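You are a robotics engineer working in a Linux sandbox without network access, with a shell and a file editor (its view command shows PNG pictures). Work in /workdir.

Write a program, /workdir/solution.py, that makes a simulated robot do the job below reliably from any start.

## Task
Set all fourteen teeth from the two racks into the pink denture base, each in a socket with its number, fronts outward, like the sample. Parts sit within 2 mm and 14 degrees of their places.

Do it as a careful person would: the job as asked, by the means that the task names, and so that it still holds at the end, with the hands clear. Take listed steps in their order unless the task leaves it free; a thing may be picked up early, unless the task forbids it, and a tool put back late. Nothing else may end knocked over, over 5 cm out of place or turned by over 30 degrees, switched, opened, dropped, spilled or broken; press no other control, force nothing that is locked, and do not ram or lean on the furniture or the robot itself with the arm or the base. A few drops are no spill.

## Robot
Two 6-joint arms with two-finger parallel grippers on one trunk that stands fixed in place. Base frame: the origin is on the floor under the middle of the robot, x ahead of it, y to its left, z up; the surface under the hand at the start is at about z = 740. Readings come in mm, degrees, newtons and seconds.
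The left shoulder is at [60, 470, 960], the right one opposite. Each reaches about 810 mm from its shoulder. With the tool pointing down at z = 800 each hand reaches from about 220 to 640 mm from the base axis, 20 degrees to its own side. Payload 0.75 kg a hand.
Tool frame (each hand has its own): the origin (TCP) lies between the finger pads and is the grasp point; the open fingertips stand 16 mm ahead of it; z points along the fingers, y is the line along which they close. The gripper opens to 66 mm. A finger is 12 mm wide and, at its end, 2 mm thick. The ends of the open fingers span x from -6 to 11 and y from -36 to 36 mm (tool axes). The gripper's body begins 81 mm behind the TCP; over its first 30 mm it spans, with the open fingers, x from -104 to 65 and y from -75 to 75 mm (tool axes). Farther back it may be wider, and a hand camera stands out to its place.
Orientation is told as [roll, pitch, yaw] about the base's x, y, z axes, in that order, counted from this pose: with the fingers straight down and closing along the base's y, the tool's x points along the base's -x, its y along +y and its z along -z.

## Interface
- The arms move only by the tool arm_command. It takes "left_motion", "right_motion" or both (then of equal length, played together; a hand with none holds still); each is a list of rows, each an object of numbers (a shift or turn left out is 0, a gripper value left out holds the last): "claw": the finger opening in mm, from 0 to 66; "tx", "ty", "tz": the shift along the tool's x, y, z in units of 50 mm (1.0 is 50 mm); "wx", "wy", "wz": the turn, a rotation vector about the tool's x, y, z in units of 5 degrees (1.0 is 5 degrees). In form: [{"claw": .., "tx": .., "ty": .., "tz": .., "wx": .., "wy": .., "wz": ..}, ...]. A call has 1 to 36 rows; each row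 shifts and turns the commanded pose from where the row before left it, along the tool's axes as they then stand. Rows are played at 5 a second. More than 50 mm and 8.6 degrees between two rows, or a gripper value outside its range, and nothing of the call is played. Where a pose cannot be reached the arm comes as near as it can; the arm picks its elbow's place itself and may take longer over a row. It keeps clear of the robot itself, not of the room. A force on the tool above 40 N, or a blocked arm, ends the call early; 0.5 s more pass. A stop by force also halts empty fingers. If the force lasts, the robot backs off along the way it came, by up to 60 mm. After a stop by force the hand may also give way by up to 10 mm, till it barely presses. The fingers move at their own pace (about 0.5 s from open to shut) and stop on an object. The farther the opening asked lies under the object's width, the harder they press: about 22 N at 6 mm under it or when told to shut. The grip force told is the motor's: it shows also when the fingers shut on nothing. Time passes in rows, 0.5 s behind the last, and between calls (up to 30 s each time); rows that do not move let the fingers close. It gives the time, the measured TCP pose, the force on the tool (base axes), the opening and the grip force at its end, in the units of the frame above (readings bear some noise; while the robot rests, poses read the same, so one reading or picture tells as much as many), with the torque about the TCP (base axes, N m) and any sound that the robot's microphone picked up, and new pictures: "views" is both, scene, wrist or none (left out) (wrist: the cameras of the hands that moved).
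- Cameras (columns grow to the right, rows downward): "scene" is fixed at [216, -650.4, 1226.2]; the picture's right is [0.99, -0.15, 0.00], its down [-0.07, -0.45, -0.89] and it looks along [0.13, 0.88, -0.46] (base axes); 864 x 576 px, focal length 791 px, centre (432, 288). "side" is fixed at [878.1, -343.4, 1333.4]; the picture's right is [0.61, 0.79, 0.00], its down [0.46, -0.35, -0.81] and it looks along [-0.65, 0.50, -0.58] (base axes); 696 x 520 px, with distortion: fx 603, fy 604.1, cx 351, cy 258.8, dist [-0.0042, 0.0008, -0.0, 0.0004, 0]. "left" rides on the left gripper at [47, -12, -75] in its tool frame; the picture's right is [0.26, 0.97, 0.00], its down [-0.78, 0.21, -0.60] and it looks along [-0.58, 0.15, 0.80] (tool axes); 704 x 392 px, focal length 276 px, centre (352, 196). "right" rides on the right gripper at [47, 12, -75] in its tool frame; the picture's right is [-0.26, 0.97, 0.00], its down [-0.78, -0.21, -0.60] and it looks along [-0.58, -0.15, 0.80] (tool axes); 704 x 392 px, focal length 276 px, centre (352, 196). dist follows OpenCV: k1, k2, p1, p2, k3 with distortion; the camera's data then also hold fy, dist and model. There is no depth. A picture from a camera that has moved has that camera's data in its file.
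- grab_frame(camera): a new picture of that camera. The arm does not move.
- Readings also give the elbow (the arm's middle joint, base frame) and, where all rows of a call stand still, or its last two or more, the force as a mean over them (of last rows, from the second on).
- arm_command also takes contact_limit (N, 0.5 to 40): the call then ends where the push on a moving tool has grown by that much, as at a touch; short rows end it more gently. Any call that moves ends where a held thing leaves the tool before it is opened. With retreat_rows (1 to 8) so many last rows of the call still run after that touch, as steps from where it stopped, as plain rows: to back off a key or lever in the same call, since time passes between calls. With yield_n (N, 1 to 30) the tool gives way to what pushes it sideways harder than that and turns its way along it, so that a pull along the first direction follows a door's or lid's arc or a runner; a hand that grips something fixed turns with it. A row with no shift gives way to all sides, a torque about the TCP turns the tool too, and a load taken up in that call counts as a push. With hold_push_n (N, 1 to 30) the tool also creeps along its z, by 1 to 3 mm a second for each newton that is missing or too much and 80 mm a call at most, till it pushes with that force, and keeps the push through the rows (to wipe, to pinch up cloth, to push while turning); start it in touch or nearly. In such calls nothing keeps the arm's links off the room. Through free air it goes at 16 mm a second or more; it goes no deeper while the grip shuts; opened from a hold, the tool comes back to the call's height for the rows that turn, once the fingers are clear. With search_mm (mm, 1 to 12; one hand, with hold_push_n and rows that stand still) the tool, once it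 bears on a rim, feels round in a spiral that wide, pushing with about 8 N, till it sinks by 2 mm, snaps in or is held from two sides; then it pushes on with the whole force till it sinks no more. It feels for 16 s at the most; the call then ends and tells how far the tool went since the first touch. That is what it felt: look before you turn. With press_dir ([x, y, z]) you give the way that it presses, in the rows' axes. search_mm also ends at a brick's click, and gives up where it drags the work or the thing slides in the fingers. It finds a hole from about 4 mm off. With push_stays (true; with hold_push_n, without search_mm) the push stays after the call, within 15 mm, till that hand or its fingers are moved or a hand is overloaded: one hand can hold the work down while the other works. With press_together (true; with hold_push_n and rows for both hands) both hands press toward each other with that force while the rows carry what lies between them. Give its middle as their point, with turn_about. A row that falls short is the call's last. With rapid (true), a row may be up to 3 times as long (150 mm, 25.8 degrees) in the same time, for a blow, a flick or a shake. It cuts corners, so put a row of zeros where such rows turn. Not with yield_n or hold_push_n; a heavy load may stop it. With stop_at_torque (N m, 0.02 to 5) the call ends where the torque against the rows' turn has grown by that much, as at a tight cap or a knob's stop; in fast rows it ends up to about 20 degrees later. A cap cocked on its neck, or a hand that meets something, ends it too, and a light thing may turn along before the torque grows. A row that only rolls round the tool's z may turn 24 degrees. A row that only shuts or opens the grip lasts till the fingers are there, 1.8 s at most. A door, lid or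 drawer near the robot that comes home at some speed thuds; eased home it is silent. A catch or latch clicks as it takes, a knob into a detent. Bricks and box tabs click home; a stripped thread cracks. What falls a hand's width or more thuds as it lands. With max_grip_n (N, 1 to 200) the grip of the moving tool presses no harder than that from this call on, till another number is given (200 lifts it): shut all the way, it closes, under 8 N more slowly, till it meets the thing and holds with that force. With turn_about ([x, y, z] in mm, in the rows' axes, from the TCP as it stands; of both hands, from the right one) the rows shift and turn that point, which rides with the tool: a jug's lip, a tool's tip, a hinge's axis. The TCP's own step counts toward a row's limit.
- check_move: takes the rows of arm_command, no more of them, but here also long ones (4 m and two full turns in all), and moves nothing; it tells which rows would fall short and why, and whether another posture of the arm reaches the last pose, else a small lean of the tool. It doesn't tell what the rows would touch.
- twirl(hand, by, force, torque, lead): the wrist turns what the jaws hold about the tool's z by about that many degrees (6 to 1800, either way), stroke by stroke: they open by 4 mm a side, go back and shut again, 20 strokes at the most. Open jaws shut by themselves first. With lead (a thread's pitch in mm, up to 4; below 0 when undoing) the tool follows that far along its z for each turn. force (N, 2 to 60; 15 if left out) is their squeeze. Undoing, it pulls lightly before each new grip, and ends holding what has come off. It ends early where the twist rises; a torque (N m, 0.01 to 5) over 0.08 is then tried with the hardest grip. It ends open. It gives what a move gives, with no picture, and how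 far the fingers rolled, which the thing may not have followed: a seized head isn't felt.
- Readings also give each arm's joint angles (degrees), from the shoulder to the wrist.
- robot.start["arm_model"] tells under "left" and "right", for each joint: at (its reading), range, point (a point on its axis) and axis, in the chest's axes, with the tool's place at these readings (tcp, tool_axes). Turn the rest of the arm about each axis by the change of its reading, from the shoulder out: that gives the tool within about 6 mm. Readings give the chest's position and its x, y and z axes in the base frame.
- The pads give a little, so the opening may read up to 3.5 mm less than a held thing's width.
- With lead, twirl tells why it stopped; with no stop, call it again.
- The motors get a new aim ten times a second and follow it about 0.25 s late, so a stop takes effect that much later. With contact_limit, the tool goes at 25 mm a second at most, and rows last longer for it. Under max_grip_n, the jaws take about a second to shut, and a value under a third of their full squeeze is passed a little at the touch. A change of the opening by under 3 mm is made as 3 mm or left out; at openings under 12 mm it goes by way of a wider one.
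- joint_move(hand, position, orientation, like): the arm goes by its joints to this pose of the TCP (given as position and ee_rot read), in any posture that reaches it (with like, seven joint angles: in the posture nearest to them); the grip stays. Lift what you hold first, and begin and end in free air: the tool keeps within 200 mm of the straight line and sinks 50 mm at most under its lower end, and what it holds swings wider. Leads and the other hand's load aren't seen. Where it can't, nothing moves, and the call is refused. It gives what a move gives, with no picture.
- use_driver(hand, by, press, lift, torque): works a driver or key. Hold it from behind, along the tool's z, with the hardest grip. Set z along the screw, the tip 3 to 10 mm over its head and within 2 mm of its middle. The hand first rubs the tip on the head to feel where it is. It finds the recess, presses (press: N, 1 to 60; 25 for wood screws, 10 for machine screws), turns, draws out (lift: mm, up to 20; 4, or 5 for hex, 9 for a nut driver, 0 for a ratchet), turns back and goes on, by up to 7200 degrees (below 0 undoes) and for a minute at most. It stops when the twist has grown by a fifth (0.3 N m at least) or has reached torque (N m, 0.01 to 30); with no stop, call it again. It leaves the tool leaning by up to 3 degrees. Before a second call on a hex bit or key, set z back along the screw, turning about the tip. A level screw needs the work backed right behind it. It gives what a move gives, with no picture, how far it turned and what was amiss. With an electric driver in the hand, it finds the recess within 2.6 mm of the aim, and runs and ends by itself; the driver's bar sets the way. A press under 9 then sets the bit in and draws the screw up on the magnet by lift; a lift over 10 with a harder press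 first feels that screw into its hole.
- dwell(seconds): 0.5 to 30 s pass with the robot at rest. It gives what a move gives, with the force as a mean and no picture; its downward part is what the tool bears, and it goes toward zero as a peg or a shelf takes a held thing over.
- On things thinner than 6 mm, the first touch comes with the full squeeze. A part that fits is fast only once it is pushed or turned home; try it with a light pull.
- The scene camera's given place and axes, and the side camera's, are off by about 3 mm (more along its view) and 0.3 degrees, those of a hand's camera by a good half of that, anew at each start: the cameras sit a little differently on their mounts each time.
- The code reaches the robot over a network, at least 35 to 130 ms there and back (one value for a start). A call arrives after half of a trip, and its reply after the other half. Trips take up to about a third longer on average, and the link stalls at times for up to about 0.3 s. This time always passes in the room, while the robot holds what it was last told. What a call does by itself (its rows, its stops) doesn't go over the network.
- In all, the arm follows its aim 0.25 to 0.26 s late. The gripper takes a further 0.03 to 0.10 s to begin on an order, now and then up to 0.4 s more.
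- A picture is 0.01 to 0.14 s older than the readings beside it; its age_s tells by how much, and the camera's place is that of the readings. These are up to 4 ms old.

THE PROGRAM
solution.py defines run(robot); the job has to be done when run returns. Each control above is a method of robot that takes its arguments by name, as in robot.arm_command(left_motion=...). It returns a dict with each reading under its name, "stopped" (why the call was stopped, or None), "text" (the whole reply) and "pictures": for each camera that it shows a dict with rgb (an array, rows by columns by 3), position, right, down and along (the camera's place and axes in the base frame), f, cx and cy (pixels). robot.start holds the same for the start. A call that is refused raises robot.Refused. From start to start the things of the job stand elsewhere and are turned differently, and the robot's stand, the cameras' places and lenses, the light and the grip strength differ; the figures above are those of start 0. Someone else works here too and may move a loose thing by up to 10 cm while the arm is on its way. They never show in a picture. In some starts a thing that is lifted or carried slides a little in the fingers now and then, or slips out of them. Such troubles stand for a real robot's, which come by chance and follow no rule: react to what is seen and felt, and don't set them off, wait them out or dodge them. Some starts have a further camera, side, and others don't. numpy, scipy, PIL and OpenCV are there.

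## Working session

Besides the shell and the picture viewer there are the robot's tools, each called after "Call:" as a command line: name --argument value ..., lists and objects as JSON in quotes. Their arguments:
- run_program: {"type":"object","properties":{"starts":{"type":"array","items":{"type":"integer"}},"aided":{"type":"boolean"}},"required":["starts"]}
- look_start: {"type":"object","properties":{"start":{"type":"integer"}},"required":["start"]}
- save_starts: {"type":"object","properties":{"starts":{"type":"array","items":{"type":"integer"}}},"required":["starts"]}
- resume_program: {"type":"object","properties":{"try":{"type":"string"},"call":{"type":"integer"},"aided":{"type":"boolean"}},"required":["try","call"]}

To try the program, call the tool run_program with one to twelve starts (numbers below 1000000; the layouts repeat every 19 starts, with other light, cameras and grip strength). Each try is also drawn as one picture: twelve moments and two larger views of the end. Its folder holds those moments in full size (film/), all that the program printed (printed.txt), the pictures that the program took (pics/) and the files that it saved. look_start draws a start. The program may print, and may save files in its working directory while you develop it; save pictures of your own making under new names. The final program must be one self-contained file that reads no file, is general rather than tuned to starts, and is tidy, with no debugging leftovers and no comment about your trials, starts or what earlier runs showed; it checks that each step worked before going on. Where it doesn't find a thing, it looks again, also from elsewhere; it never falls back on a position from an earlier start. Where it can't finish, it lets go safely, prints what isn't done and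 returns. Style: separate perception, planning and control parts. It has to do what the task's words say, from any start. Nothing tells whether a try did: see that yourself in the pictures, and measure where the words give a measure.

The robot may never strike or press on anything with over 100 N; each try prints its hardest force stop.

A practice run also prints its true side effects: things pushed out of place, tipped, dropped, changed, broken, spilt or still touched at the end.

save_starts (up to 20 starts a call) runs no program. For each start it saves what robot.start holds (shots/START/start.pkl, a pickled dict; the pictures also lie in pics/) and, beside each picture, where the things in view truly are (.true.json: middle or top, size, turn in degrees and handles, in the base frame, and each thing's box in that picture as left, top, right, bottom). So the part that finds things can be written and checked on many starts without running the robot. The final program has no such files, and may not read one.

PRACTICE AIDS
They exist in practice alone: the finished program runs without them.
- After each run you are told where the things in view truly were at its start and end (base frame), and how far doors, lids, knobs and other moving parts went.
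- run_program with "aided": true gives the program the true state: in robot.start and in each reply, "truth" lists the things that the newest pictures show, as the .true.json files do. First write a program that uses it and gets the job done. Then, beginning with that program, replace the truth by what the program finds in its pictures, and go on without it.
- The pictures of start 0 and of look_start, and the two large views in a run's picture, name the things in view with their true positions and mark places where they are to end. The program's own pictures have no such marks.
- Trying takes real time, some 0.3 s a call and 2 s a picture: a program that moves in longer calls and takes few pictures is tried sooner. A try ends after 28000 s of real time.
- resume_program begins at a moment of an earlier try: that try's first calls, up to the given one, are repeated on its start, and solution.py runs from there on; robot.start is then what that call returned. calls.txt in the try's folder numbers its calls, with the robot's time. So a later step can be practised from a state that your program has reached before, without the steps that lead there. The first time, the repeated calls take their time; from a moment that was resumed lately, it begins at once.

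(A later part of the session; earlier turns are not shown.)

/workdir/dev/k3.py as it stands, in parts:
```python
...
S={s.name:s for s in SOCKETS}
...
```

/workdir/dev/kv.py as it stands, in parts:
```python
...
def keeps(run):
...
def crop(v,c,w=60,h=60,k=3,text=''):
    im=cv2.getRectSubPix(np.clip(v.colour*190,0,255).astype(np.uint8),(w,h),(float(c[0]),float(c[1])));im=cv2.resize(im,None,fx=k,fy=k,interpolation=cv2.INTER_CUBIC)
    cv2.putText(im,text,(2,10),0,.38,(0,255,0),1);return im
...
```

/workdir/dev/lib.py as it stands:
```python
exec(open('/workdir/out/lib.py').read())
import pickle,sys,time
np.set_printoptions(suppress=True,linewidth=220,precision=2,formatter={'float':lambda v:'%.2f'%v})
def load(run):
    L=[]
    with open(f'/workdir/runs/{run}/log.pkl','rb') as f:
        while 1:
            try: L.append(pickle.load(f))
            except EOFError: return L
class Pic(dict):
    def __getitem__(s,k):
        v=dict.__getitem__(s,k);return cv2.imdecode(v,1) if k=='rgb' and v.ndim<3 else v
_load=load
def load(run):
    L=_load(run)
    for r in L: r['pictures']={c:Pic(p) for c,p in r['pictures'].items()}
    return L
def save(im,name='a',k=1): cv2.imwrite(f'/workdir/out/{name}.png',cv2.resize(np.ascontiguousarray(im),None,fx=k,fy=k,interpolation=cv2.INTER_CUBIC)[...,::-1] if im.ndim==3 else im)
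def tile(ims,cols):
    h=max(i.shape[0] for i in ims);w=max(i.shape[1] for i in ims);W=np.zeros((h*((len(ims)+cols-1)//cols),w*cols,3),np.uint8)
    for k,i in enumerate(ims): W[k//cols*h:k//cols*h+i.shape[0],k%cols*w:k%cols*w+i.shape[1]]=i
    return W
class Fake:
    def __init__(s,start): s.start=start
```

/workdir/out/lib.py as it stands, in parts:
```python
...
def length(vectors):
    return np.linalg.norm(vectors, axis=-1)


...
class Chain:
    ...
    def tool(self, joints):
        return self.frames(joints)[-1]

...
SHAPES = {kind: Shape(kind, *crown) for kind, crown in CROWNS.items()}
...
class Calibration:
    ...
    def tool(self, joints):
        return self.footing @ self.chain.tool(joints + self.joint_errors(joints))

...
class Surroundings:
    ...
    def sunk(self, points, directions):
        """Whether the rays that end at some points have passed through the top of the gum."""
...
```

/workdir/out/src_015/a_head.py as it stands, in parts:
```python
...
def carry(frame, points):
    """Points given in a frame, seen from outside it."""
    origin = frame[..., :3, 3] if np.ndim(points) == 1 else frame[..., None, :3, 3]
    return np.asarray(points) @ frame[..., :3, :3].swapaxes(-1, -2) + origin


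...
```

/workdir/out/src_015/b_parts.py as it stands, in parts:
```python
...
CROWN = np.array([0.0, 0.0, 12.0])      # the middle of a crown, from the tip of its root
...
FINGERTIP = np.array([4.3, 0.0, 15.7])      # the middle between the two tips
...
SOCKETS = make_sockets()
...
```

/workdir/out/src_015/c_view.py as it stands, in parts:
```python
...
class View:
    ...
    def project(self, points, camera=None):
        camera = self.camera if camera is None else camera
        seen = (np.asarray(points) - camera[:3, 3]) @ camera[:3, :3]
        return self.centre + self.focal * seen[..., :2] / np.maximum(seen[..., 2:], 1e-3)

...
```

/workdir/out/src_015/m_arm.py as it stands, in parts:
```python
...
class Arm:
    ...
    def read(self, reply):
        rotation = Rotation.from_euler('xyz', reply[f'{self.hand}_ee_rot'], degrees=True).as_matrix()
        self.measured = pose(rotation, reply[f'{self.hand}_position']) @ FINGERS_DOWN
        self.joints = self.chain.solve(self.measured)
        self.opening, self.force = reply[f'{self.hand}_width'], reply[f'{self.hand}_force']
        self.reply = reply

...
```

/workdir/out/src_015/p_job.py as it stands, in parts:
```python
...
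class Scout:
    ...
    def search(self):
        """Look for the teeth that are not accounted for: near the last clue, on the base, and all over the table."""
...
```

```bash
cd /workdir; export OMP_NUM_THREADS=1; cat dev/k3.py; grep -n "^#19[0-9]\|^#2[012][0-9]" runs/015_start3/out.txt | cut -c1-160; cat > dev/m4.py <<'E'
exec(open('/workdir/dev/kv.py').read())
L,K,ch=keeps(sys.argv[1]);a,b=map(int,sys.argv[2:4]);S={s.name:s for s in SOCKETS};s=S[sys.argv[4]];ims=[]
for k in K:
    if a<=k['n']<=b and k['tag'] in('hover','deep','inspect','hand'):
        for i,lv in enumerate(k['v']):
            v=lv()
            if k['tag']=='hand': c=carry(v.tool,FINGERTIP)
            else: c=carry((k['bases'][i] if 'bases' in k else k['base'])@s.seat,CROWN)
            ims.append(crop(v,v.project(c),90,90,4,'%s %d'%(k['tag'],v.n)))
save(tile(ims,4))
E
python3 dev/m4.py 015_start3 180 260 "4 left"
```

```text
# overlay of seated model on inspection views: k3 RUN n
exec(open('/workdir/dev/kv.py').read())
S={s.name:s for s in SOCKETS}
L,K,ch=keeps(sys.argv[1]);ims=[]
for k in K:
    if k['tag']=='inspect' and k['n'] in map(int,sys.argv[2:]):
        for lv,b in zip(k['v'],k['bases']):
            v=lv().from_frame(b);c=v.project(np.array([0,-2,0.]));w,h,z=105,80,4
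            im=crop(v,c,2*w//2*1+60,h+50,3,str(v.n));W,H=w+60,h+50
            o=im.copy()
            for s in SOCKETS:
                p=(v.project(carry(s.seat,SHAPES[s.kind].surface[SHAPES[s.kind].surface[:,2]>8]))-c+[(W-1)/2,(H-1)/2]+.5)*3-.5
                cv2.polylines(o,[cv2.convexHull(np.round(p).astype(np.int32))],True,(0,255,255) if s.name in k['filled'] else (0,0,255),1)
            ims.append(o)
save(tile(ims,3))
90:#190 t519   sink 4.5 0.0 F11.7
91:#191 t520   sink 4.1 -3.0 F11.5
92:#191 t520 sunk [0.8 -0.3 4.2] -> [1.9 1.5 -1.9] room 7.4 7.3 4.5
93:#202 t534   sink 9.6 9.6 F-0.5
94:#203 t535   sink 4.4 0.0 F9.4
95:#204 t536   sink 4.3 -3.0 F10.8
96:#204 t536 sunk [1.0 -0.3 3.6] -> [1.1 1.4 -1.7] room 7.4 7.3 4.5
97:#209 t542   sink 11.1 11.1 F0.1
98:#210 t543   sink 4.1 0.0 F11.5
99:#211 t544   sink 3.9 -3.0 F11.4
100:#211 t544 sunk [1.3 -0.6 5.1] -> [1.3 0.7 -2.1] room 7.4 7.3 4.5
101:#217 t552   sink 10.6 10.6 F0.1
102:#218 t553   sink 3.5 0.0 F8.5
103:#219 t554   sink 2.3 -3.0 F9.5
104:#219 t554 sunk [1.1 -1.0 4.6] -> [1.5 2.2 -3.7] room 7.4 7.3 4.2
105:#221 t556 letting go [0.5 -0.7 -4.0]
106:#225 t561 sight 0.91 0.60 [1.5 0.6 0.0 0.0 -0.0 -0.1]
107:#226 t563 sight 0.89 0.55 [-0.3 -0.3 0.0 0.0 0.0 -0.1]
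108:#226 t563 seats 2 4 left 2 []
109:#226 t563 inspected | TRUE premola d[-5.2 4.4 1.9] yaw -76 tilt 97
110:#226 t563 ----- premolar [378.1 -45.2 747.8] for 4 right left lean 8 skew 0  w 5.9
111:#228 t570 confirm u 0.07 [0.1 1.0 0.0 0.0 0.0 0.9]
```

View /workdir/out/a.png

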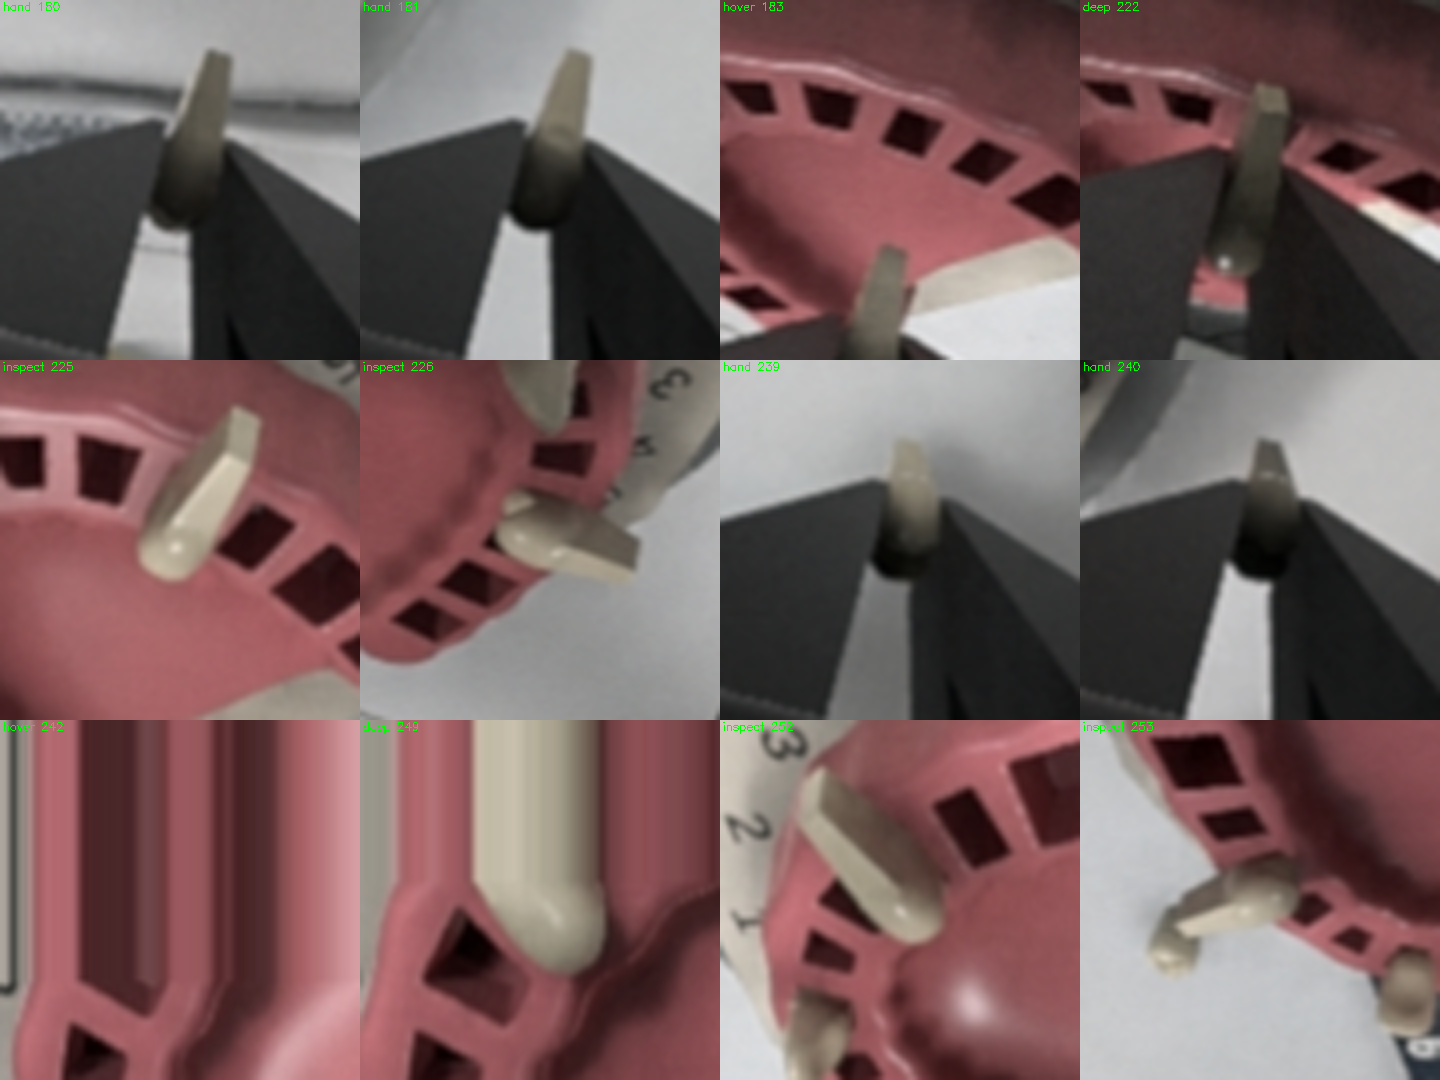

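```bash
cd /workdir; export OMP_NUM_THREADS=1; cat > dev/m5.py <<'E'
# misses by lean
import re,glob,sys,collections
rows=[]
for run in sorted(glob.glob('/workdir/runs/01[3-9]*'))+sorted(glob.glob('/workdir/runs/02*')):
    cur=None
    for l in open(run+'/out.txt'):
        if '-----' in l:
            cur=dict(run=run[-11:],n=l.split()[0],kind=l.split()[3],sock=re.search(r'for (\d \w+)',l)[1],hand=re.search(r'(left|right) lean',l)[1],lean=int(re.search(r'lean (-?\d+)',l)[1]),s=[],insp='');rows.append(cur)
        elif ' sunk ' in l: cur['s'].append(re.search(r'sunk (.*) room',l)[1])
        elif 'inspected' in l and cur and not cur['insp']: cur['insp']=l.split('TRUE')[-1].strip()
B=collections.defaultdict(list)
for r in rows:
    if r['s']: B[min(max(r['lean']//15*15,-45),45)].append(len(r['s']))
for k in sorted(B): print(k,len(B[k]),sorted(collections.Counter(B[k]).items()))
for r in rows:
    m=re.search(r'tilt (\d+)',r['insp'])
    if len(r['s'])>1 or (r['s'] and m and int(m[1])>5): print(r['run'],r['n'],r['kind'][:5],r['sock'],r['hand'],r['lean'],' ; '.join(x.split('->')[1] for x in r['s']),'|',r['insp'])
E
python3 dev/m5.py; grep -n "^#18[0-9]" runs/015_start3/out.txt | cut -c1-200
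```

```text
-45 3 [(1, 1), (4, 1), (6, 1)]
-30 2 [(1, 1), (4, 1)]
-15 1 [(1, 1)]
0 73 [(1, 70), (4, 1), (5, 1), (8, 1)]
15 103 [(1, 95), (2, 6), (3, 1), (8, 1)]
30 44 [(1, 33), (2, 5), (3, 1), (4, 2), (5, 1), (8, 1), (12, 1)]
013_start12 #238 canin 3 right right 34  [-0.9 -0.0 -3.1] ;  [-0.4 -0.1 -3.2] ;  [0.1 0.3 -3.3] | 
/013_start2 #373 premo 4 left left 8  [-0.2 -0.4 -2.8] ;  [0.0 1.3 -2.9] ;  [-0.0 0.7 -2.9] ;  [0.5 0.4 -3.3] | 
/013_start2 #540 molar 7 right left 8  [-0.1 0.6 -2.7] ;  [0.3 -0.1 -2.7] ;  [-0.7 -0.3 -2.7] ;  [0.1 -0.3 -3.0] ;  [-0.6 0.9 -3.5] | 
/013_start4 #107 molar 7 left left -52  [-0.6 0.5 -1.2] ;  [0.4 0.9 -1.9] ;  [-0.0 0.5 -2.3] ;  [0.4 0.2 -1.9] ;  [0.3 0.7 -1.4] ;  [-0.4 -0.1 -3.0] | 
/013_start4 #189 molar 7 left right 34  [0.5 0.8 -1.9] ;  [0.3 -0.3 -2.1] ;  [-0.8 -0.3 -0.0] ;  [-1.5 0.8 -0.4] ;  [0.7 -0.2 -2.4] ;  [0.3 -0.7 -2.4] ;  [0.1 0.1 -2.4] ;  [-1.2 0.2 -0.5] ;  [-0.1 -0.3 -0.3] ;  [0.2 0.6 -1.0] ;  [1.3 -0.6 -2.9] ;  [-0.9 0.4 -0.3] | 
/013_start4 #585 premo 4 left left 15  [0.7 -0.7 -0.1] ;  [-0.3 0.9 -6.7] | 
/013_start7 #130 premo 5 left right 15  [-0.7 -0.7 -0.8] ;  [0.7 -0.4 -5.9] | 
014_start10 #118 molar 7 left right 34  [-0.4 -0.6 -0.9] ;  [0.5 -0.2 -6.2] | molar d[1.5 1.8 -0.1] yaw 26 tilt 0
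014_start11 #296 molar 7 left left 39  [0.4 0.5 -1.3] ;  [-0.2 -0.1 -1.5] ;  [0.0 -1.1 -1.7] ;  [-0.5 0.7 -1.6] ;  [0.7 1.2 -4.9] | molar d[1.6 -5.3 -0.1] yaw 172 tilt 0
014_start11 #363 premo 5 right left 22  [-0.7 0.8 -0.5] ;  [0.2 0.5 -4.0] | premola d[2.0 -5.1 -0.1] yaw -32 tilt 0
014_start11 #416 molar 7 right left 22  [-0.5 0.5 -2.7] ;  [-0.7 0.3 -4.0] | molar d[1.4 -4.9 -0.1] yaw -17 tilt 0
014_start11 #630 centr 1 left right 44  [0.5 0.1 -0.9] ;  [0.7 -0.8 -3.3] ;  [0.4 -0.7 -3.4] ;  [-0.3 1.0 0.3] ;  [-0.0 -0.6 -3.1] ;  [1.0 1.6 0.6] ;  [-1.0 0.9 0.2] ;  [0.4 -0.6 -3.2] | lateral d[1.2 -4.9 -0.1] yaw -136 tilt 0
014_start17 #185 molar 7 left left 34  [-0.3 0.4 -0.9] ;  [0.1 -0.7 -5.6] | molar d[2.2 0.6 -0.1] yaw -82 tilt 0
014_start17 #487 premo 5 left left 28  [-0.7 -0.4 -2.7] ;  [-0.4 -0.5 -4.8] | premola d[1.9 0.3 -0.1] yaw -66 tilt 0
014_start17 #717 centr 1 right left 15  [0.1 0.1 -0.2] ;  [-0.5 -0.7 -0.4] ;  [1.2 0.6 -3.9] | central d[3.2 0.8 0.9] yaw -163 tilt 0
/014_start9 #86 molar 7 left left -51  [1.1 0.4 2.2] ;  [0.1 -0.2 1.7] ;  [-0.3 0.4 1.8] ;  [-0.3 -1.5 1.9] | #150 t418 inspected
/014_start9 #182 premo 5 left right 39  [0.0 -0.1 -0.4] ;  [-0.3 0.5 -0.7] ;  [0.9 0.4 -0.5] ;  [-1.7 -0.4 -5.4] | premola d[6.5 -1.1 -0.1] yaw 113 tilt 0
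/014_start9 #506 premo 4 left left -18  [0.3 -0.5 0.3] ;  [0.5 -1.0 -0.3] ;  [-0.5 -2.1 -0.7] ;  [1.0 -1.4 -0.8] | canine d[5.6 -1.1 0.9] yaw 132 tilt 5
015_start10 #111 molar 7 left left 15  [1.1 0.2 -2.0] ;  [0.7 -0.3 -2.2] ;  [0.1 0.2 -2.6] ;  [-0.7 0.2 -2.8] ;  [0.8 -0.2 -1.8] ;  [0.4 0.4 -2.2] ;  [0.4 -0.8 -2.1] ;  [-0.1 -0.3 -2.6] | molar d[0.9 2.3 -0.1] yaw 16 tilt 0
015_start12 #535 later 2 left right 34  [-1.0 -0.6 -0.6] ;  [0.1 -0.2 -4.0] | lateral d[-2.1 3.6 -0.1] yaw -87 tilt 0
015_start13 #158 premo 5 right left 28  [0.5 -0.6 -2.0] ;  [-0.0 0.9 -5.2] | premola d[5.0 1.0 -0.1] yaw -14 tilt 0
015_start13 #220 premo 5 left left 8  [0.1 -0.0 1.3] ;  [-0.6 -0.3 0.9] ;  [0.3 1.1 1.4] ;  [0.6 -0.8 1.0] ;  [0.1 -0.3 1.4] ;  [-0.1 0.7 1.3] ;  [-0.6 -0.4 1.2] ;  [1.2 -0.1 1.0] | premola d[4.8 1.4 -0.1] yaw -14 tilt 0
/015_start3 #171 premo 4 left left 44  [1.9 1.5 -1.9] ;  [1.1 1.4 -1.7] ;  [1.3 0.7 -2.1] ;  [1.5 2.2 -3.7] | premola d[-5.2 4.4 1.9] yaw -76 tilt 97
/015_start3 #253 premo 5 left left 39  [-0.6 0.1 -5.3] | premola d[-3.8 -3.2 1.9] yaw -76 tilt 97
/015_start3 #592 canin 3 right left 39  [-0.5 0.2 -1.0] ;  [-0.3 1.3 -5.0] | canine d[-2.7 5.8 0.9] yaw 40 tilt 0
/015_start9 #281 molar 7 left left 39  [-1.6 -0.5 0.3] ;  [-0.4 0.6 -5.3] | molar d[5.3 -1.1 -0.1] yaw -82 tilt 0
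84:#180 t502 in hand u 0.07 [0.6 0.2 -0.0 -0.2 1.1 3.8] tip [0.7 0.9 0.1] w 4.5 tilt 4 | TRUE premola d[-0.7 6.2 -0.3] yaw -110 tilt 3
85:#181 t506 in hand u 0.06 [-0.0 0.2 -0.1 0.5 0.7 -0.7] tip [0.1 -0.0 -0.2] w 4.5 tilt 46 | TRUE premola d[-1.9 5.9 0.5] yaw 23 tilt 44
86:#181 t506 sight 0.92 0.60 [1.1 0.6 0.0 0.0 0.0 0.1]
87:#181 t506 free 0.00
88:#183 t510 sight 0.84 0.50 [-1.9 -0.8 -0.0 -0.0 0.0 0.2]
89:#189 t518   sink 10.2 10.2 F-0.4
```

```bash
cd /workdir; cat src/c_view.py src/d_base.py
```

```text
# ======================================================================================
# Perception: cameras and calibration
# ======================================================================================

def camera_pose(picture):
    axes = np.array([picture['right'], picture['down'], picture['along']], float).T
    return pose(Rotation.from_matrix(axes).as_matrix(), picture['position'])


class Calibration:
    """Where the tool and its camera truly are when the motors read certain joint angles."""

    # Expected size of: joint offsets, sag under load, shift and tilt of the shoulder, slip of the camera.
    SPREAD = np.array([2, 2, 2, 4, 4, 4] + [0.5] * 4 + [7, 7, 7, 0.3, 0.3] + [1.5] * 3 + [0.2] * 3, float)

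    def __init__(self, chain, mount):
        self.chain, self.nominal_mount = chain, mount
        self.values = np.zeros(len(self.SPREAD))

    @property
    def mount(self):
        return self.nominal_mount @ motion(self.values[15:])

    @property
    def footing(self):
        return shift(*self.chain.shoulder) @ motion(np.r_[self.values[10:15], 0]) @ shift(*-self.chain.shoulder)

    def joint_errors(self, joints):
        return self.values[:6] + np.r_[0, self.values[6:10], 0] * self.chain.levers(joints) / 500

    def tool(self, joints):
        return self.footing @ self.chain.tool(joints + self.joint_errors(joints))

    def solve(self, tool, rough=False):
        """The readings for a true pose; roughly, with the sag of an arm that reaches far."""
        joints = self.chain.solve(inverse(self.footing) @ tool)
        return joints - self.joint_errors(np.array([0, 70, 35, 0, 55, 0.0]) if rough else joints - self.values[:6])


class View:
    """A picture and the pose of its camera.  A hand's view also knows the arm's state."""

    def __init__(self, picture, calibration=None, joints=None, opening=None):
        self.rgb = np.asarray(picture['rgb'])
        self.focal = picture['f']
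        self.centre = np.array([picture['cx'], picture['cy']]) - 0.5
        self.size = np.array(self.rgb.shape[1::-1])
        self.calibration, self.joints, self.opening = calibration, joints, opening
        self.tool, self.camera = None, camera_pose(picture)
        self.relocate()

    def relocate(self):
        """Take up the calibration as it stands now."""
        if self.calibration:
            self.tool = self.calibration.tool(self.joints)
            self.camera = self.tool @ self.calibration.mount
            self.forget()

    def forget(self):
        """Free the images that were derived from the picture."""
        for name in ('finger_mask', 'colour', 'redness', 'pink', 'yellowness'):
            self.__dict__.pop(name, None)

    def from_frame(self, frame):
        """The same view with another frame for the world."""
        view = copy(self)
        view.camera = inverse(frame) @ self.camera
        return view

    def project(self, points, camera=None):
        camera = self.camera if camera is None else camera
        seen = (np.asarray(points) - camera[:3, 3]) @ camera[:3, :3]
        return self.centre + self.focal * seen[..., :2] / np.maximum(seen[..., 2:], 1e-3)

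    def rays(self, pixels):
        slopes = (np.asarray(pixels) - self.centre) / self.focal
        return unit(np.concatenate([slopes, np.ones_like(slopes[..., :1])], -1) @ self.camera[:3, :3].T)

    def on_level(self, pixels, z):
        """Where the rays of some pixels meet a level plane."""
        rays = self.rays(pixels)
        return self.camera[:3, 3] + rays * (z - self.camera[2, 3]) / np.minimum(rays[..., 2:], -1e-3)

    def scale_at(self, point):
        """Pixels for one millimetre at a point."""
        return self.focal / max((point - self.camera[:3, 3]) @ self.camera[:3, 2], 1.0)

    def shows(self, points, border=4):
        """Whether points are in the picture and not behind the hand's own fingers."""
        pixels = self.project(points)
        inside = np.all((pixels > border) & (pixels < self.size - border - 1), axis=-1)
        column, row = np.moveaxis(np.clip(pixels, 0, self.size - 1).astype(int), -1, 0)
        return inside & ~self.finger_mask[row, column]

    @cached_property
    def finger_mask(self):
        mask = np.zeros(self.rgb.shape[:2], np.uint8)
        for side in (1, -1) if self.calibration else ():
            corners = finger_corners(self.opening, side)
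            far_ends = corners[3:] + 1.9 * (corners[3:] - corners[:3])
            outline = self.project(np.vstack([corners, far_ends]), self.calibration.mount)
            cv2.fillConvexPoly(mask, cv2.convexHull(np.round(outline).astype(np.int32)), 1)
        return cv2.dilate(mask, np.ones((3, 3), np.uint8)) > 0

    @cached_property
    def colour(self):
        """The picture, balanced so that the table is about (1, 1, 1)."""
        pixels = self.rgb[::6, ::6].reshape(-1, 3).astype(np.float32) + 1
        brightness = pixels.sum(1) * (pixels[:, 0] < 1.22 * pixels[:, 1])
        pixels = pixels[brightness >= np.percentile(brightness, 75)]
        return (self.rgb / np.median(pixels, axis=0)).astype(np.float32)

    @cached_property
    def redness(self):
        smooth = cv2.GaussianBlur(self.colour, (0, 0), 0.6)
        return smooth[..., 0] - smooth[..., 1]

    @cached_property
    def pink(self):
        red, green, blue = np.moveaxis(cv2.GaussianBlur(self.colour, (0, 0), 0.8) + 0.03, -1, 0)
        return (red > 1.3 * green) & (blue > 0.93 * green) & (red > 0.12)

    @cached_property
    def yellowness(self):
        smooth = cv2.GaussianBlur(self.colour, (0, 0), 0.8) + 0.04
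        return np.log(smooth[..., 1] / smooth[..., 2])


def sample(image, pixels):
    return ndimage.map_coordinates(image, [pixels[..., 1], pixels[..., 0]], order=1, mode='nearest')


def morphed(operation, image, radius):
    disc = cv2.getStructuringElement(cv2.MORPH_ELLIPSE, (2 * radius + 1, 2 * radius + 1))
    return cv2.morphologyEx(image.astype(np.uint8) if image.dtype == bool else image, operation, disc)


grown, opened, closed = (partial(morphed, operation) for operation in (cv2.MORPH_DILATE, cv2.MORPH_OPEN, cv2.MORPH_CLOSE))


def find_edges(image, pixels, normals, reach, contrast):
    """The steepest rise of an image along each normal: where it is, and whether it is clear."""
    steps = np.arange(-reach - 1, reach + 1.01, 0.25)
    profiles = sample(image, pixels[:, None] + steps[:, None] * normals[:, None])
    rises, steps = profiles[:, 6:] - profiles[:, :-6], steps[3:-3]
    best = np.clip(rises.argmax(1), 1, len(steps) - 2)
    before, peak, after = (rises[np.arange(len(best)), best + offset] for offset in (-1, 0, 1))
    place = steps[best] + 0.25 * np.clip((before - after) / (2 * (before - 2 * peak + after) - 1e-9), -1, 1)
    return pixels + place[:, None] * normals, (peak > contrast) & (best > 1) & (best < len(steps) - 2)


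@dataclass
class Edges:
    """Points of a model, and the edges that they were matched with in a view."""
    view: View
    points: np.ndarray
    pixels: np.ndarray
    normals: np.ndarray
    sought: int = 0     # how many of the model's points should have been visible

    def errors(self, camera):
        """Distances in pixels, given the camera's pose in the model's frame."""
        return ((self.view.project(self.points, camera) - self.pixels) * self.normals).sum(1)


def finger_edges(view, reach):
    """Match the outline of the fingertips, which are black against whatever lies behind."""
    mount, points, normals = view.calibration.mount, [], []
    for side in (1, -1):
        corners = finger_corners(view.opening, side)
        outline = view.project(corners, mount)
        for a, b in ((1, 4), (0, 2), (2, 5)):
            normal = unit((outline[b] - outline[a])[::-1] * [1, -1])
            normal *= np.sign(normal @ (outline[a] - outline.mean(0)))
            if ((outline - outline[a]) @ normal).max() < 0.01:
                points.append(corners[a] + np.linspace(0.15, 0.75, 5)[:, None] * (corners[b] - corners[a]))
                normals.append(np.tile(normal, (5, 1)))
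    points, normals = np.vstack(points), np.vstack(normals)
    grey = cv2.GaussianBlur(view.colour.mean(2), (0, 0), 0.6)
    pixels, clear = find_edges(grey, view.project(points, mount), normals, reach, 0.15)
    return Edges(view, points[clear], pixels[clear], normals[clear])


@dataclass
class Evidence:
    """What the arms are calibrated against."""
    fingers: list = field(default_factory=list)     # Edges of the fingertips
    rims: list = field(default_factory=list)        # Edges of the sockets
    base: np.ndarray = field(default_factory=lambda: np.eye(4))
    marks: np.ndarray = field(default_factory=lambda: np.zeros((0, 3)))     # points on the teeth
    levels: list = field(default_factory=list)      # for each mark, its height and how sure that is
    spots: list = field(default_factory=list)       # (view, indices of marks, their pixels)

    def add_mark(self, mark, level, views, pixels):
        self.spots += [(view, [len(self.marks)], pixel) for view, pixel in zip(views, pixels)]
        self.marks = np.vstack([self.marks, mark])
        self.levels.append(level)

    def calibrate(self):
        """Adjust the arms' calibrations, the base's pose and the marks to all that was seen."""
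        views = list(dict.fromkeys([edges.view for edges in self.fingers + self.rims]
                                   + [view for view, _, _ in self.spots]))
        arms = list(dict.fromkeys(view.calibration for view in views))
        groups = [[view for view in views if view.calibration is arm] for arm in arms]
        free = len(arms) * len(Calibration.SPREAD)
        heights, doubts = np.reshape(self.levels, (-1, 2)).T

        def unpack(x):
            for arm, values in zip(arms, np.split(x[:free], len(arms))):
                arm.values = values * Calibration.SPREAD
            return (self.base @ standing(x[free], x[free + 1], 0, x[free + 2]),
                    self.marks + x[free + 3:].reshape(-1, 3))

        def cost(x):
            base, marks = unpack(x)
            to_base, cameras, mounts = inverse(base), {}, {arm: arm.mount for arm in arms}
            for arm, group in zip(arms, groups):
                cameras.update(zip(group, arm.tool(np.array([view.joints for view in group])) @ mounts[arm]))
            misfit = np.concatenate(
                [edges.errors(mounts[edges.view.calibration]) / 0.4 for edges in self.fingers]
                + [edges.errors(to_base @ cameras[edges.view]) / 2 for edges in self.rims]
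                + [(view.project(marks[which], cameras[view]) - pixels).ravel() / 0.45
                   for view, which, pixels in self.spots])
            return np.r_[misfit / (1 + misfit ** 2 / 4) ** 0.4, x[:free], (marks[:, 2] - heights) / doubts,
                         x[free:] / 50]

        start = np.concatenate([arm.values / Calibration.SPREAD for arm in arms] + [np.zeros(3 + self.marks.size)])
        self.base, self.marks = unpack(least_squares(cost, start, max_nfev=12).x)
        for view in views:
            view.relocate()


# ======================================================================================
# Perception: the denture base
# ======================================================================================

LIKE_THE_BASE = 0.74        # the least correlation between the base and a drawing of it


def blobs(mask, smallest):
    """The centres and areas of a mask's connected parts."""
    _, _, stats, centres = cv2.connectedComponentsWithStats(mask.astype(np.uint8))
    big = np.flatnonzero(stats[1:, cv2.CC_STAT_AREA] >= smallest) + 1
    return centres[big], stats[big, cv2.CC_STAT_AREA]


def pink_places(view):
    """Where pink things of about the base's size are, were they as high as the base."""
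    places = []
    for centre, area in zip(*blobs(cv2.morphologyEx(view.pink.astype(np.uint8), cv2.MORPH_CLOSE,
                                                    np.ones((5, 5), np.uint8)), 60)):
        place = view.on_level(centre, RIM_Z - 5)
        if 400 < area / view.scale_at(place) ** 2 < 7000:
            places.append(place)
    return places


def draw_base(yaw, eye, filled, scale, half):
    """How red the base looks on the level of its rims, to an eye at some offset, at scale pixels to the millimetre."""
    def pixels(points):
        rays = carry(turn('z', yaw), points) - eye
        return np.round(((eye - rays * eye[2] / rays[:, 2:])[:, :2] * scale + half) * 16).astype(np.int32)

    image = np.zeros((2 * half + 1, 2 * half + 1), np.uint8)
    cv2.fillPoly(image, [pixels(GUM_LINE - PALATE_DEPTH * UP)], 220, cv2.LINE_AA, 4)
    for depth, shade in ((9, 160), (4.5, 180), (0, 250)):
        cv2.polylines(image, [pixels(GUM_LINE - depth * UP)], False, shade, round(GUM_WIDTH * scale) - 1, cv2.LINE_AA, 4)
    cv2.fillPoly(image, [pixels(socket.rim) for socket in SOCKETS], 60, cv2.LINE_AA, 4)
    for shape, seat in crowns_in(filled):
        cv2.fillConvexPoly(image, cv2.convexHull(pixels(carry(seat, shape.surface[::16]))), 20, cv2.LINE_AA, 4)
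    return image.astype(np.float32)


def match_base(view, near, filled, yaws=range(0, 360, 8), sizes=(1.0,)):
    """Find the base within a few centimetres of a place: the match's quality and the base's pose.

    sizes are the apparent sizes to try, for a camera whose height is uncertain.
    """
    scale, half, span, eye = 1.5, 66, 115, view.camera[:3, 3]
    xs, ys = np.meshgrid(*2 * [np.arange(-span, span + 1) / scale])
    ground = np.dstack([near[0] + xs, near[1] + ys, np.full(xs.shape, RIM_Z)])
    seen = view.shows(ground, 0).astype(np.float32)
    above = sample(np.clip(view.redness, 0, None), view.project(ground)) * seen
    correlate = partial(cv2.matchTemplate, method=cv2.TM_CCORR)
    count, total, squares = (correlate(image, np.ones((2 * half + 1,) * 2, np.float32)) for image in (seen, above, above ** 2))

    def match(yaw, size):
        drawing = draw_base(yaw, eye - ground[span, span], filled, scale * size, half) / 250
        mean = correlate(seen, drawing) / (count + 1)
        spreads = (correlate(seen, drawing ** 2) - count * mean ** 2 + 50) * (squares - total ** 2 / (count + 1) + 1)
        _, score, _, (column, row) = cv2.minMaxLoc((correlate(above, drawing) - mean * total) / np.sqrt(spreads))
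        return score, yaw, size, ground[row + half, column + half]

    rough = max((match(yaw, 1.0) for yaw in yaws), key=lambda found: found[0])[1]
    score, yaw, size, place = max((match(yaw, size) for yaw in rough + np.arange(-9, 10, 1.5) for size in sizes),
                                  key=lambda found: found[0])
    return score, standing(*eye + (place - eye) / size, yaw)


def blocked(teeth, points, directions):
    """Whether rays from some points run into any of some teeth, given as (shape, pose)."""
    samples = (points[:, None] + np.arange(1.0, 17.0)[:, None] * directions[:, None]).reshape(-1, 3)
    hit = np.zeros(len(samples), bool)
    for shape, frame in teeth:
        near = np.flatnonzero(length(samples - carry(frame, (0, 0, 9))) < 11)
        hit[near] |= shape.lookup(carry(inverse(frame), samples[near]))[:, 0] < 0.6
    return hit.reshape(len(points), 16).any(1)


def seated_teeth(sockets):
    """Shapes and poses, in the base's frame, of the teeth that fill some sockets."""
    return [(SHAPES[socket.kind], socket.seat) for socket in sockets]


def rim_edges(view, base, reach, filled=(), others=()):
    """Match the rims of the empty sockets.  others are further teeth, in the base's frame."""
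    sockets = [socket for socket in SOCKETS if socket not in filled]
    corners = np.reshape([socket.rim for socket in sockets], (-1, 3))
    sides = np.reshape([np.roll(socket.rim, -1, 0) for socket in sockets], (-1, 3)) - corners
    points = (corners[:, None] + np.linspace(0.22, 0.78, 4)[:, None] * sides[:, None]).reshape(-1, 3)
    camera = inverse(base) @ view.camera
    pixels = view.project(points, camera)
    along = unit(view.project(points + 0.01 * np.repeat(sides, 4, 0), camera) - pixels)
    outward = along[:, ::-1] * [-1, 1]
    found, clear = find_edges(view.redness, pixels, outward, reach, 0.035)
    visible = view.shows(carry(base, points))
    visible &= ~blocked(seated_teeth(filled) + list(others), points, unit(camera[:3, 3] - points))
    clear &= visible & (sample(view.pink, found + outward) > 0.5)
    return Edges(view, points[clear], found[clear], outward[clear], visible.sum())


def crown_outline(shape, frame, eye, lowest, margin):
    """The points of a tooth, above some height on it, that an eye sees edge-on; their normals and their rays."""
    crown = shape.surface[shape.surface[:, 2] > lowest]
    spots, faces = carry(frame, crown), shape.lookup(crown)[:, 1:4] @ frame[:3, :3].T
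    rays = unit(spots - eye)
    outline = np.abs((faces * rays).sum(1)) < margin
    return spots[outline], faces[outline], rays[outline]


def crown_edges(view, base, reach, filled, others=()):
    """Match the outlines of the seated teeth where no other tooth lies before or behind them."""
    camera, teeth = inverse(base) @ view.camera, seated_teeth(filled)
    points, normals = [np.zeros((0, 3))], [np.zeros((0, 3))]
    for index, (shape, seat) in enumerate(teeth):
        spots, faces, rays = (item[::3] for item in crown_outline(shape, seat, camera[:3, 3], ROOT_LENGTH + 1.5, 0.12))
        rest = teeth[:index] + teeth[index + 1:] + list(others)
        free = ~(blocked(rest, spots + faces, rays) | blocked(rest, spots + faces, -rays))
        points.append(spots[free])
        normals.append(faces[free])
    points, normals = np.vstack(points), np.vstack(normals)
    pixels = view.project(points, camera)
    outward = unit(view.project(points + 0.01 * normals, camera) - pixels)
    found, clear = find_edges(-view.yellowness, pixels, outward, reach, 0.035)
    visible = view.shows(carry(base, points + normals))
    clear &= visible
    return Edges(view, points[clear], found[clear], outward[clear], visible.sum())


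def fit_base(view, base, spread, reaches, filled=(), others=(), focus=(0, 0)):
    """Refine the base's pose on the rims of its sockets and the outlines of its teeth, most closely round a focus.

    spread is how far each of the six coordinates may be off.  Returns the pose and the
    share of the edge points in view that agree with it, less a little where these are few.
    """
    x, agreement = np.zeros(6), 0
    for reach in reaches:
        matches = [find(view, base @ motion(x * spread), reach, filled, others) for find in (rim_edges, crown_edges)]
        weights = np.concatenate([trust * (1 + 3 * np.exp(-(gap(edges.points, focus) / 8) ** 2))
                                  for edges, trust in zip(matches, (0.8, 0.25))])

        def misfit(x):
            camera = inverse(base @ motion(x * spread)) @ view.camera
            errors = np.concatenate([edges.errors(camera) for edges in matches])
            return errors / np.sqrt(1 + (errors * 4 / reach) ** 2)

        x = least_squares(lambda x: np.r_[weights * misfit(x), x], x, max_nfev=10).x
        agreement = np.sum(np.abs(misfit(x)) < 0.3) / (sum(edges.sought for edges in matches) + 30)
    return base @ motion(x * spread), agreement


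def sight_base(view, near, within):
    """The empty base's pose as a view shows it, whether or not its camera is calibrated, and how well it agrees."""
    fits = [fit_base(view, match_base(view, place, (), sizes=(0.88, 0.94, 1.0, 1.06, 1.12))[1], (25, 25, 25, 18, 18, 18), (5, 3, 2, 1.5, 1.5))
            for place in pink_places(view) if gap(place, near) < within]
    return max(fits, key=lambda fit: fit[1], default=(None, 0))


def track_base(view, base, filled, others=(), focus=(0, 0)):
    """The base's pose in a calibrated view; None if it is not about where it was."""
    likeness, rough = match_base(view, base[:3, 3], filled, [yaw_of(base)])
    found, agreement = fit_base(view, rough, (1, 1, 0.05, 0.01, 0.01, 1), (3, 2, 1.5), filled, others, focus)
    change = step_of(inverse(base) @ found)
    note('sight', '%.2f %.2f' % (likeness, agreement), change)  #DEV
    seen = likeness > LIKE_THE_BASE or agreement > 0.25
    return found if seen and length(change[:2]) < 12 and abs(change[5]) < 9 else None


def base_among(views, near, filled):
    """The base's pose as the best of some calibrated views shows it, if it has been moved from a place; or None."""
    matches = [match_base(view, place, filled) for view in views for place in pink_places(view) if gap(place, near) < 180]
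    note('base among', np.array([100 * match[0] for match in matches]))  #DEV
    return max((match for match in matches if match[0] > LIKE_THE_BASE), key=lambda match: match[0], default=(0, None))[1]


def levelled(base):
    return standing(*base[:2, 3], RIM_Z, yaw_of(base))
```

```bash
cd /workdir; export OMP_NUM_THREADS=1; cat dev/lib.py | head -30; cat > dev/m6.py <<'E'
exec(open('/workdir/dev/kv.py').read())
import glob,re
S={s.name:s for s in SOCKETS};out=[]
for run in sys.argv[2:]:
    L,K,ch=keeps(run);filled=[];T=open(f'/workdir/runs/{run}/out.txt').read().split('\n');prev=None
    for k in K:
        if k['tag']=='inspect': filled=[S[n] for n in k['filled']]
        if k['tag']=='hover':
            s=S[k['socket']];v=k['v'][0]();n=v.n;tr=L[n].get('truth') or [];sh=SHAPES[s.kind]
            tooth=v.tool@k['held'];c=carry(tooth,(0,0,sh.height/2));tt=[t for t in tr if t['name'] in SHAPES and length(t['centre']-c)<20 and t['centre'][2]>818];tb=[t for t in tr if 'base' in t['name']]
            if not tt or not tb: continue
            i=[i for i,l in enumerate(T) if l.startswith('#%d '%n)][-1];sunk=[]
            for l in T[i+1:]:
                if 'sight' in l or '-----' in l: break
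                if ' sunk ' in l: sunk.append([float(x) for x in re.search(r'-> \[(.*?)\]',l)[1].split()])
            out.append(dict(run=run,n=n,view=dict(k['views'][0]),pic=dict(L[n]['pictures'][k['views'][0]['hand']]),chain=v.calibration.chain.__dict__,base=k['base'],held=k['held'],socket=s.name,filled=[f.name for f in filled if f is not s],tt=tt[0],tb=tb[0],sunk=sunk))
            out[-1]['pic']['rgb']=cv2.imencode('.png',np.asarray(out[-1]['pic']['rgb']))[1]
    del L,K
pickle.dump(out,open(sys.argv[1],'wb'));print(len(out),out[0]['tt'],out[0]['tb'])
E
python3 dev/m6.py out/hov.pkl $(cd runs; ls -d 013* 014* 015*)
```

```text
exec(open('/workdir/out/lib.py').read())
import pickle,sys,time
np.set_printoptions(suppress=True,linewidth=220,precision=2,formatter={'float':lambda v:'%.2f'%v})
def load(run):
    L=[]
    with open(f'/workdir/runs/{run}/log.pkl','rb') as f:
        while 1:
            try: L.append(pickle.load(f))
            except EOFError: return L
class Pic(dict):
    def __getitem__(s,k):
        v=dict.__getitem__(s,k);return cv2.imdecode(v,1) if k=='rgb' and v.ndim<3 else v
_load=load
def load(run):
    L=_load(run)
    for r in L: r['pictures']={c:Pic(p) for c,p in r['pictures'].items()}
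    return L
def save(im,name='a',k=1): cv2.imwrite(f'/workdir/out/{name}.png',cv2.resize(np.ascontiguousarray(im),None,fx=k,fy=k,interpolation=cv2.INTER_CUBIC)[...,::-1] if im.ndim==3 else im)
def tile(ims,cols):
    h=max(i.shape[0] for i in ims);w=max(i.shape[1] for i in ims);W=np.zeros((h*((len(ims)+cols-1)//cols),w*cols,3),np.uint8)
    for k,i in enumerate(ims): W[k//cols*h:k//cols*h+i.shape[0],k%cols*w:k%cols*w+i.shape[1]]=i
    return W
class Fake:
    def __init__(s,start): s.start=start
234 {'name': 'lateral incisor', 'centre': [470.0, 109.0, 827.0], 'size': [5.0, 6.0, 16.0], 'yaw': 130.0, 'tilt': 2, 'foot_top_z': [819.0, 835.0]} {'name': 'pink denture base', 'centre': [449.0, 97.0, 772.0], 'size': [100.0, 100.0, 64.0], 'yaw': 93.0, 'tilt': 0, 'foot_top_z': [740.0, 804.0]}
```

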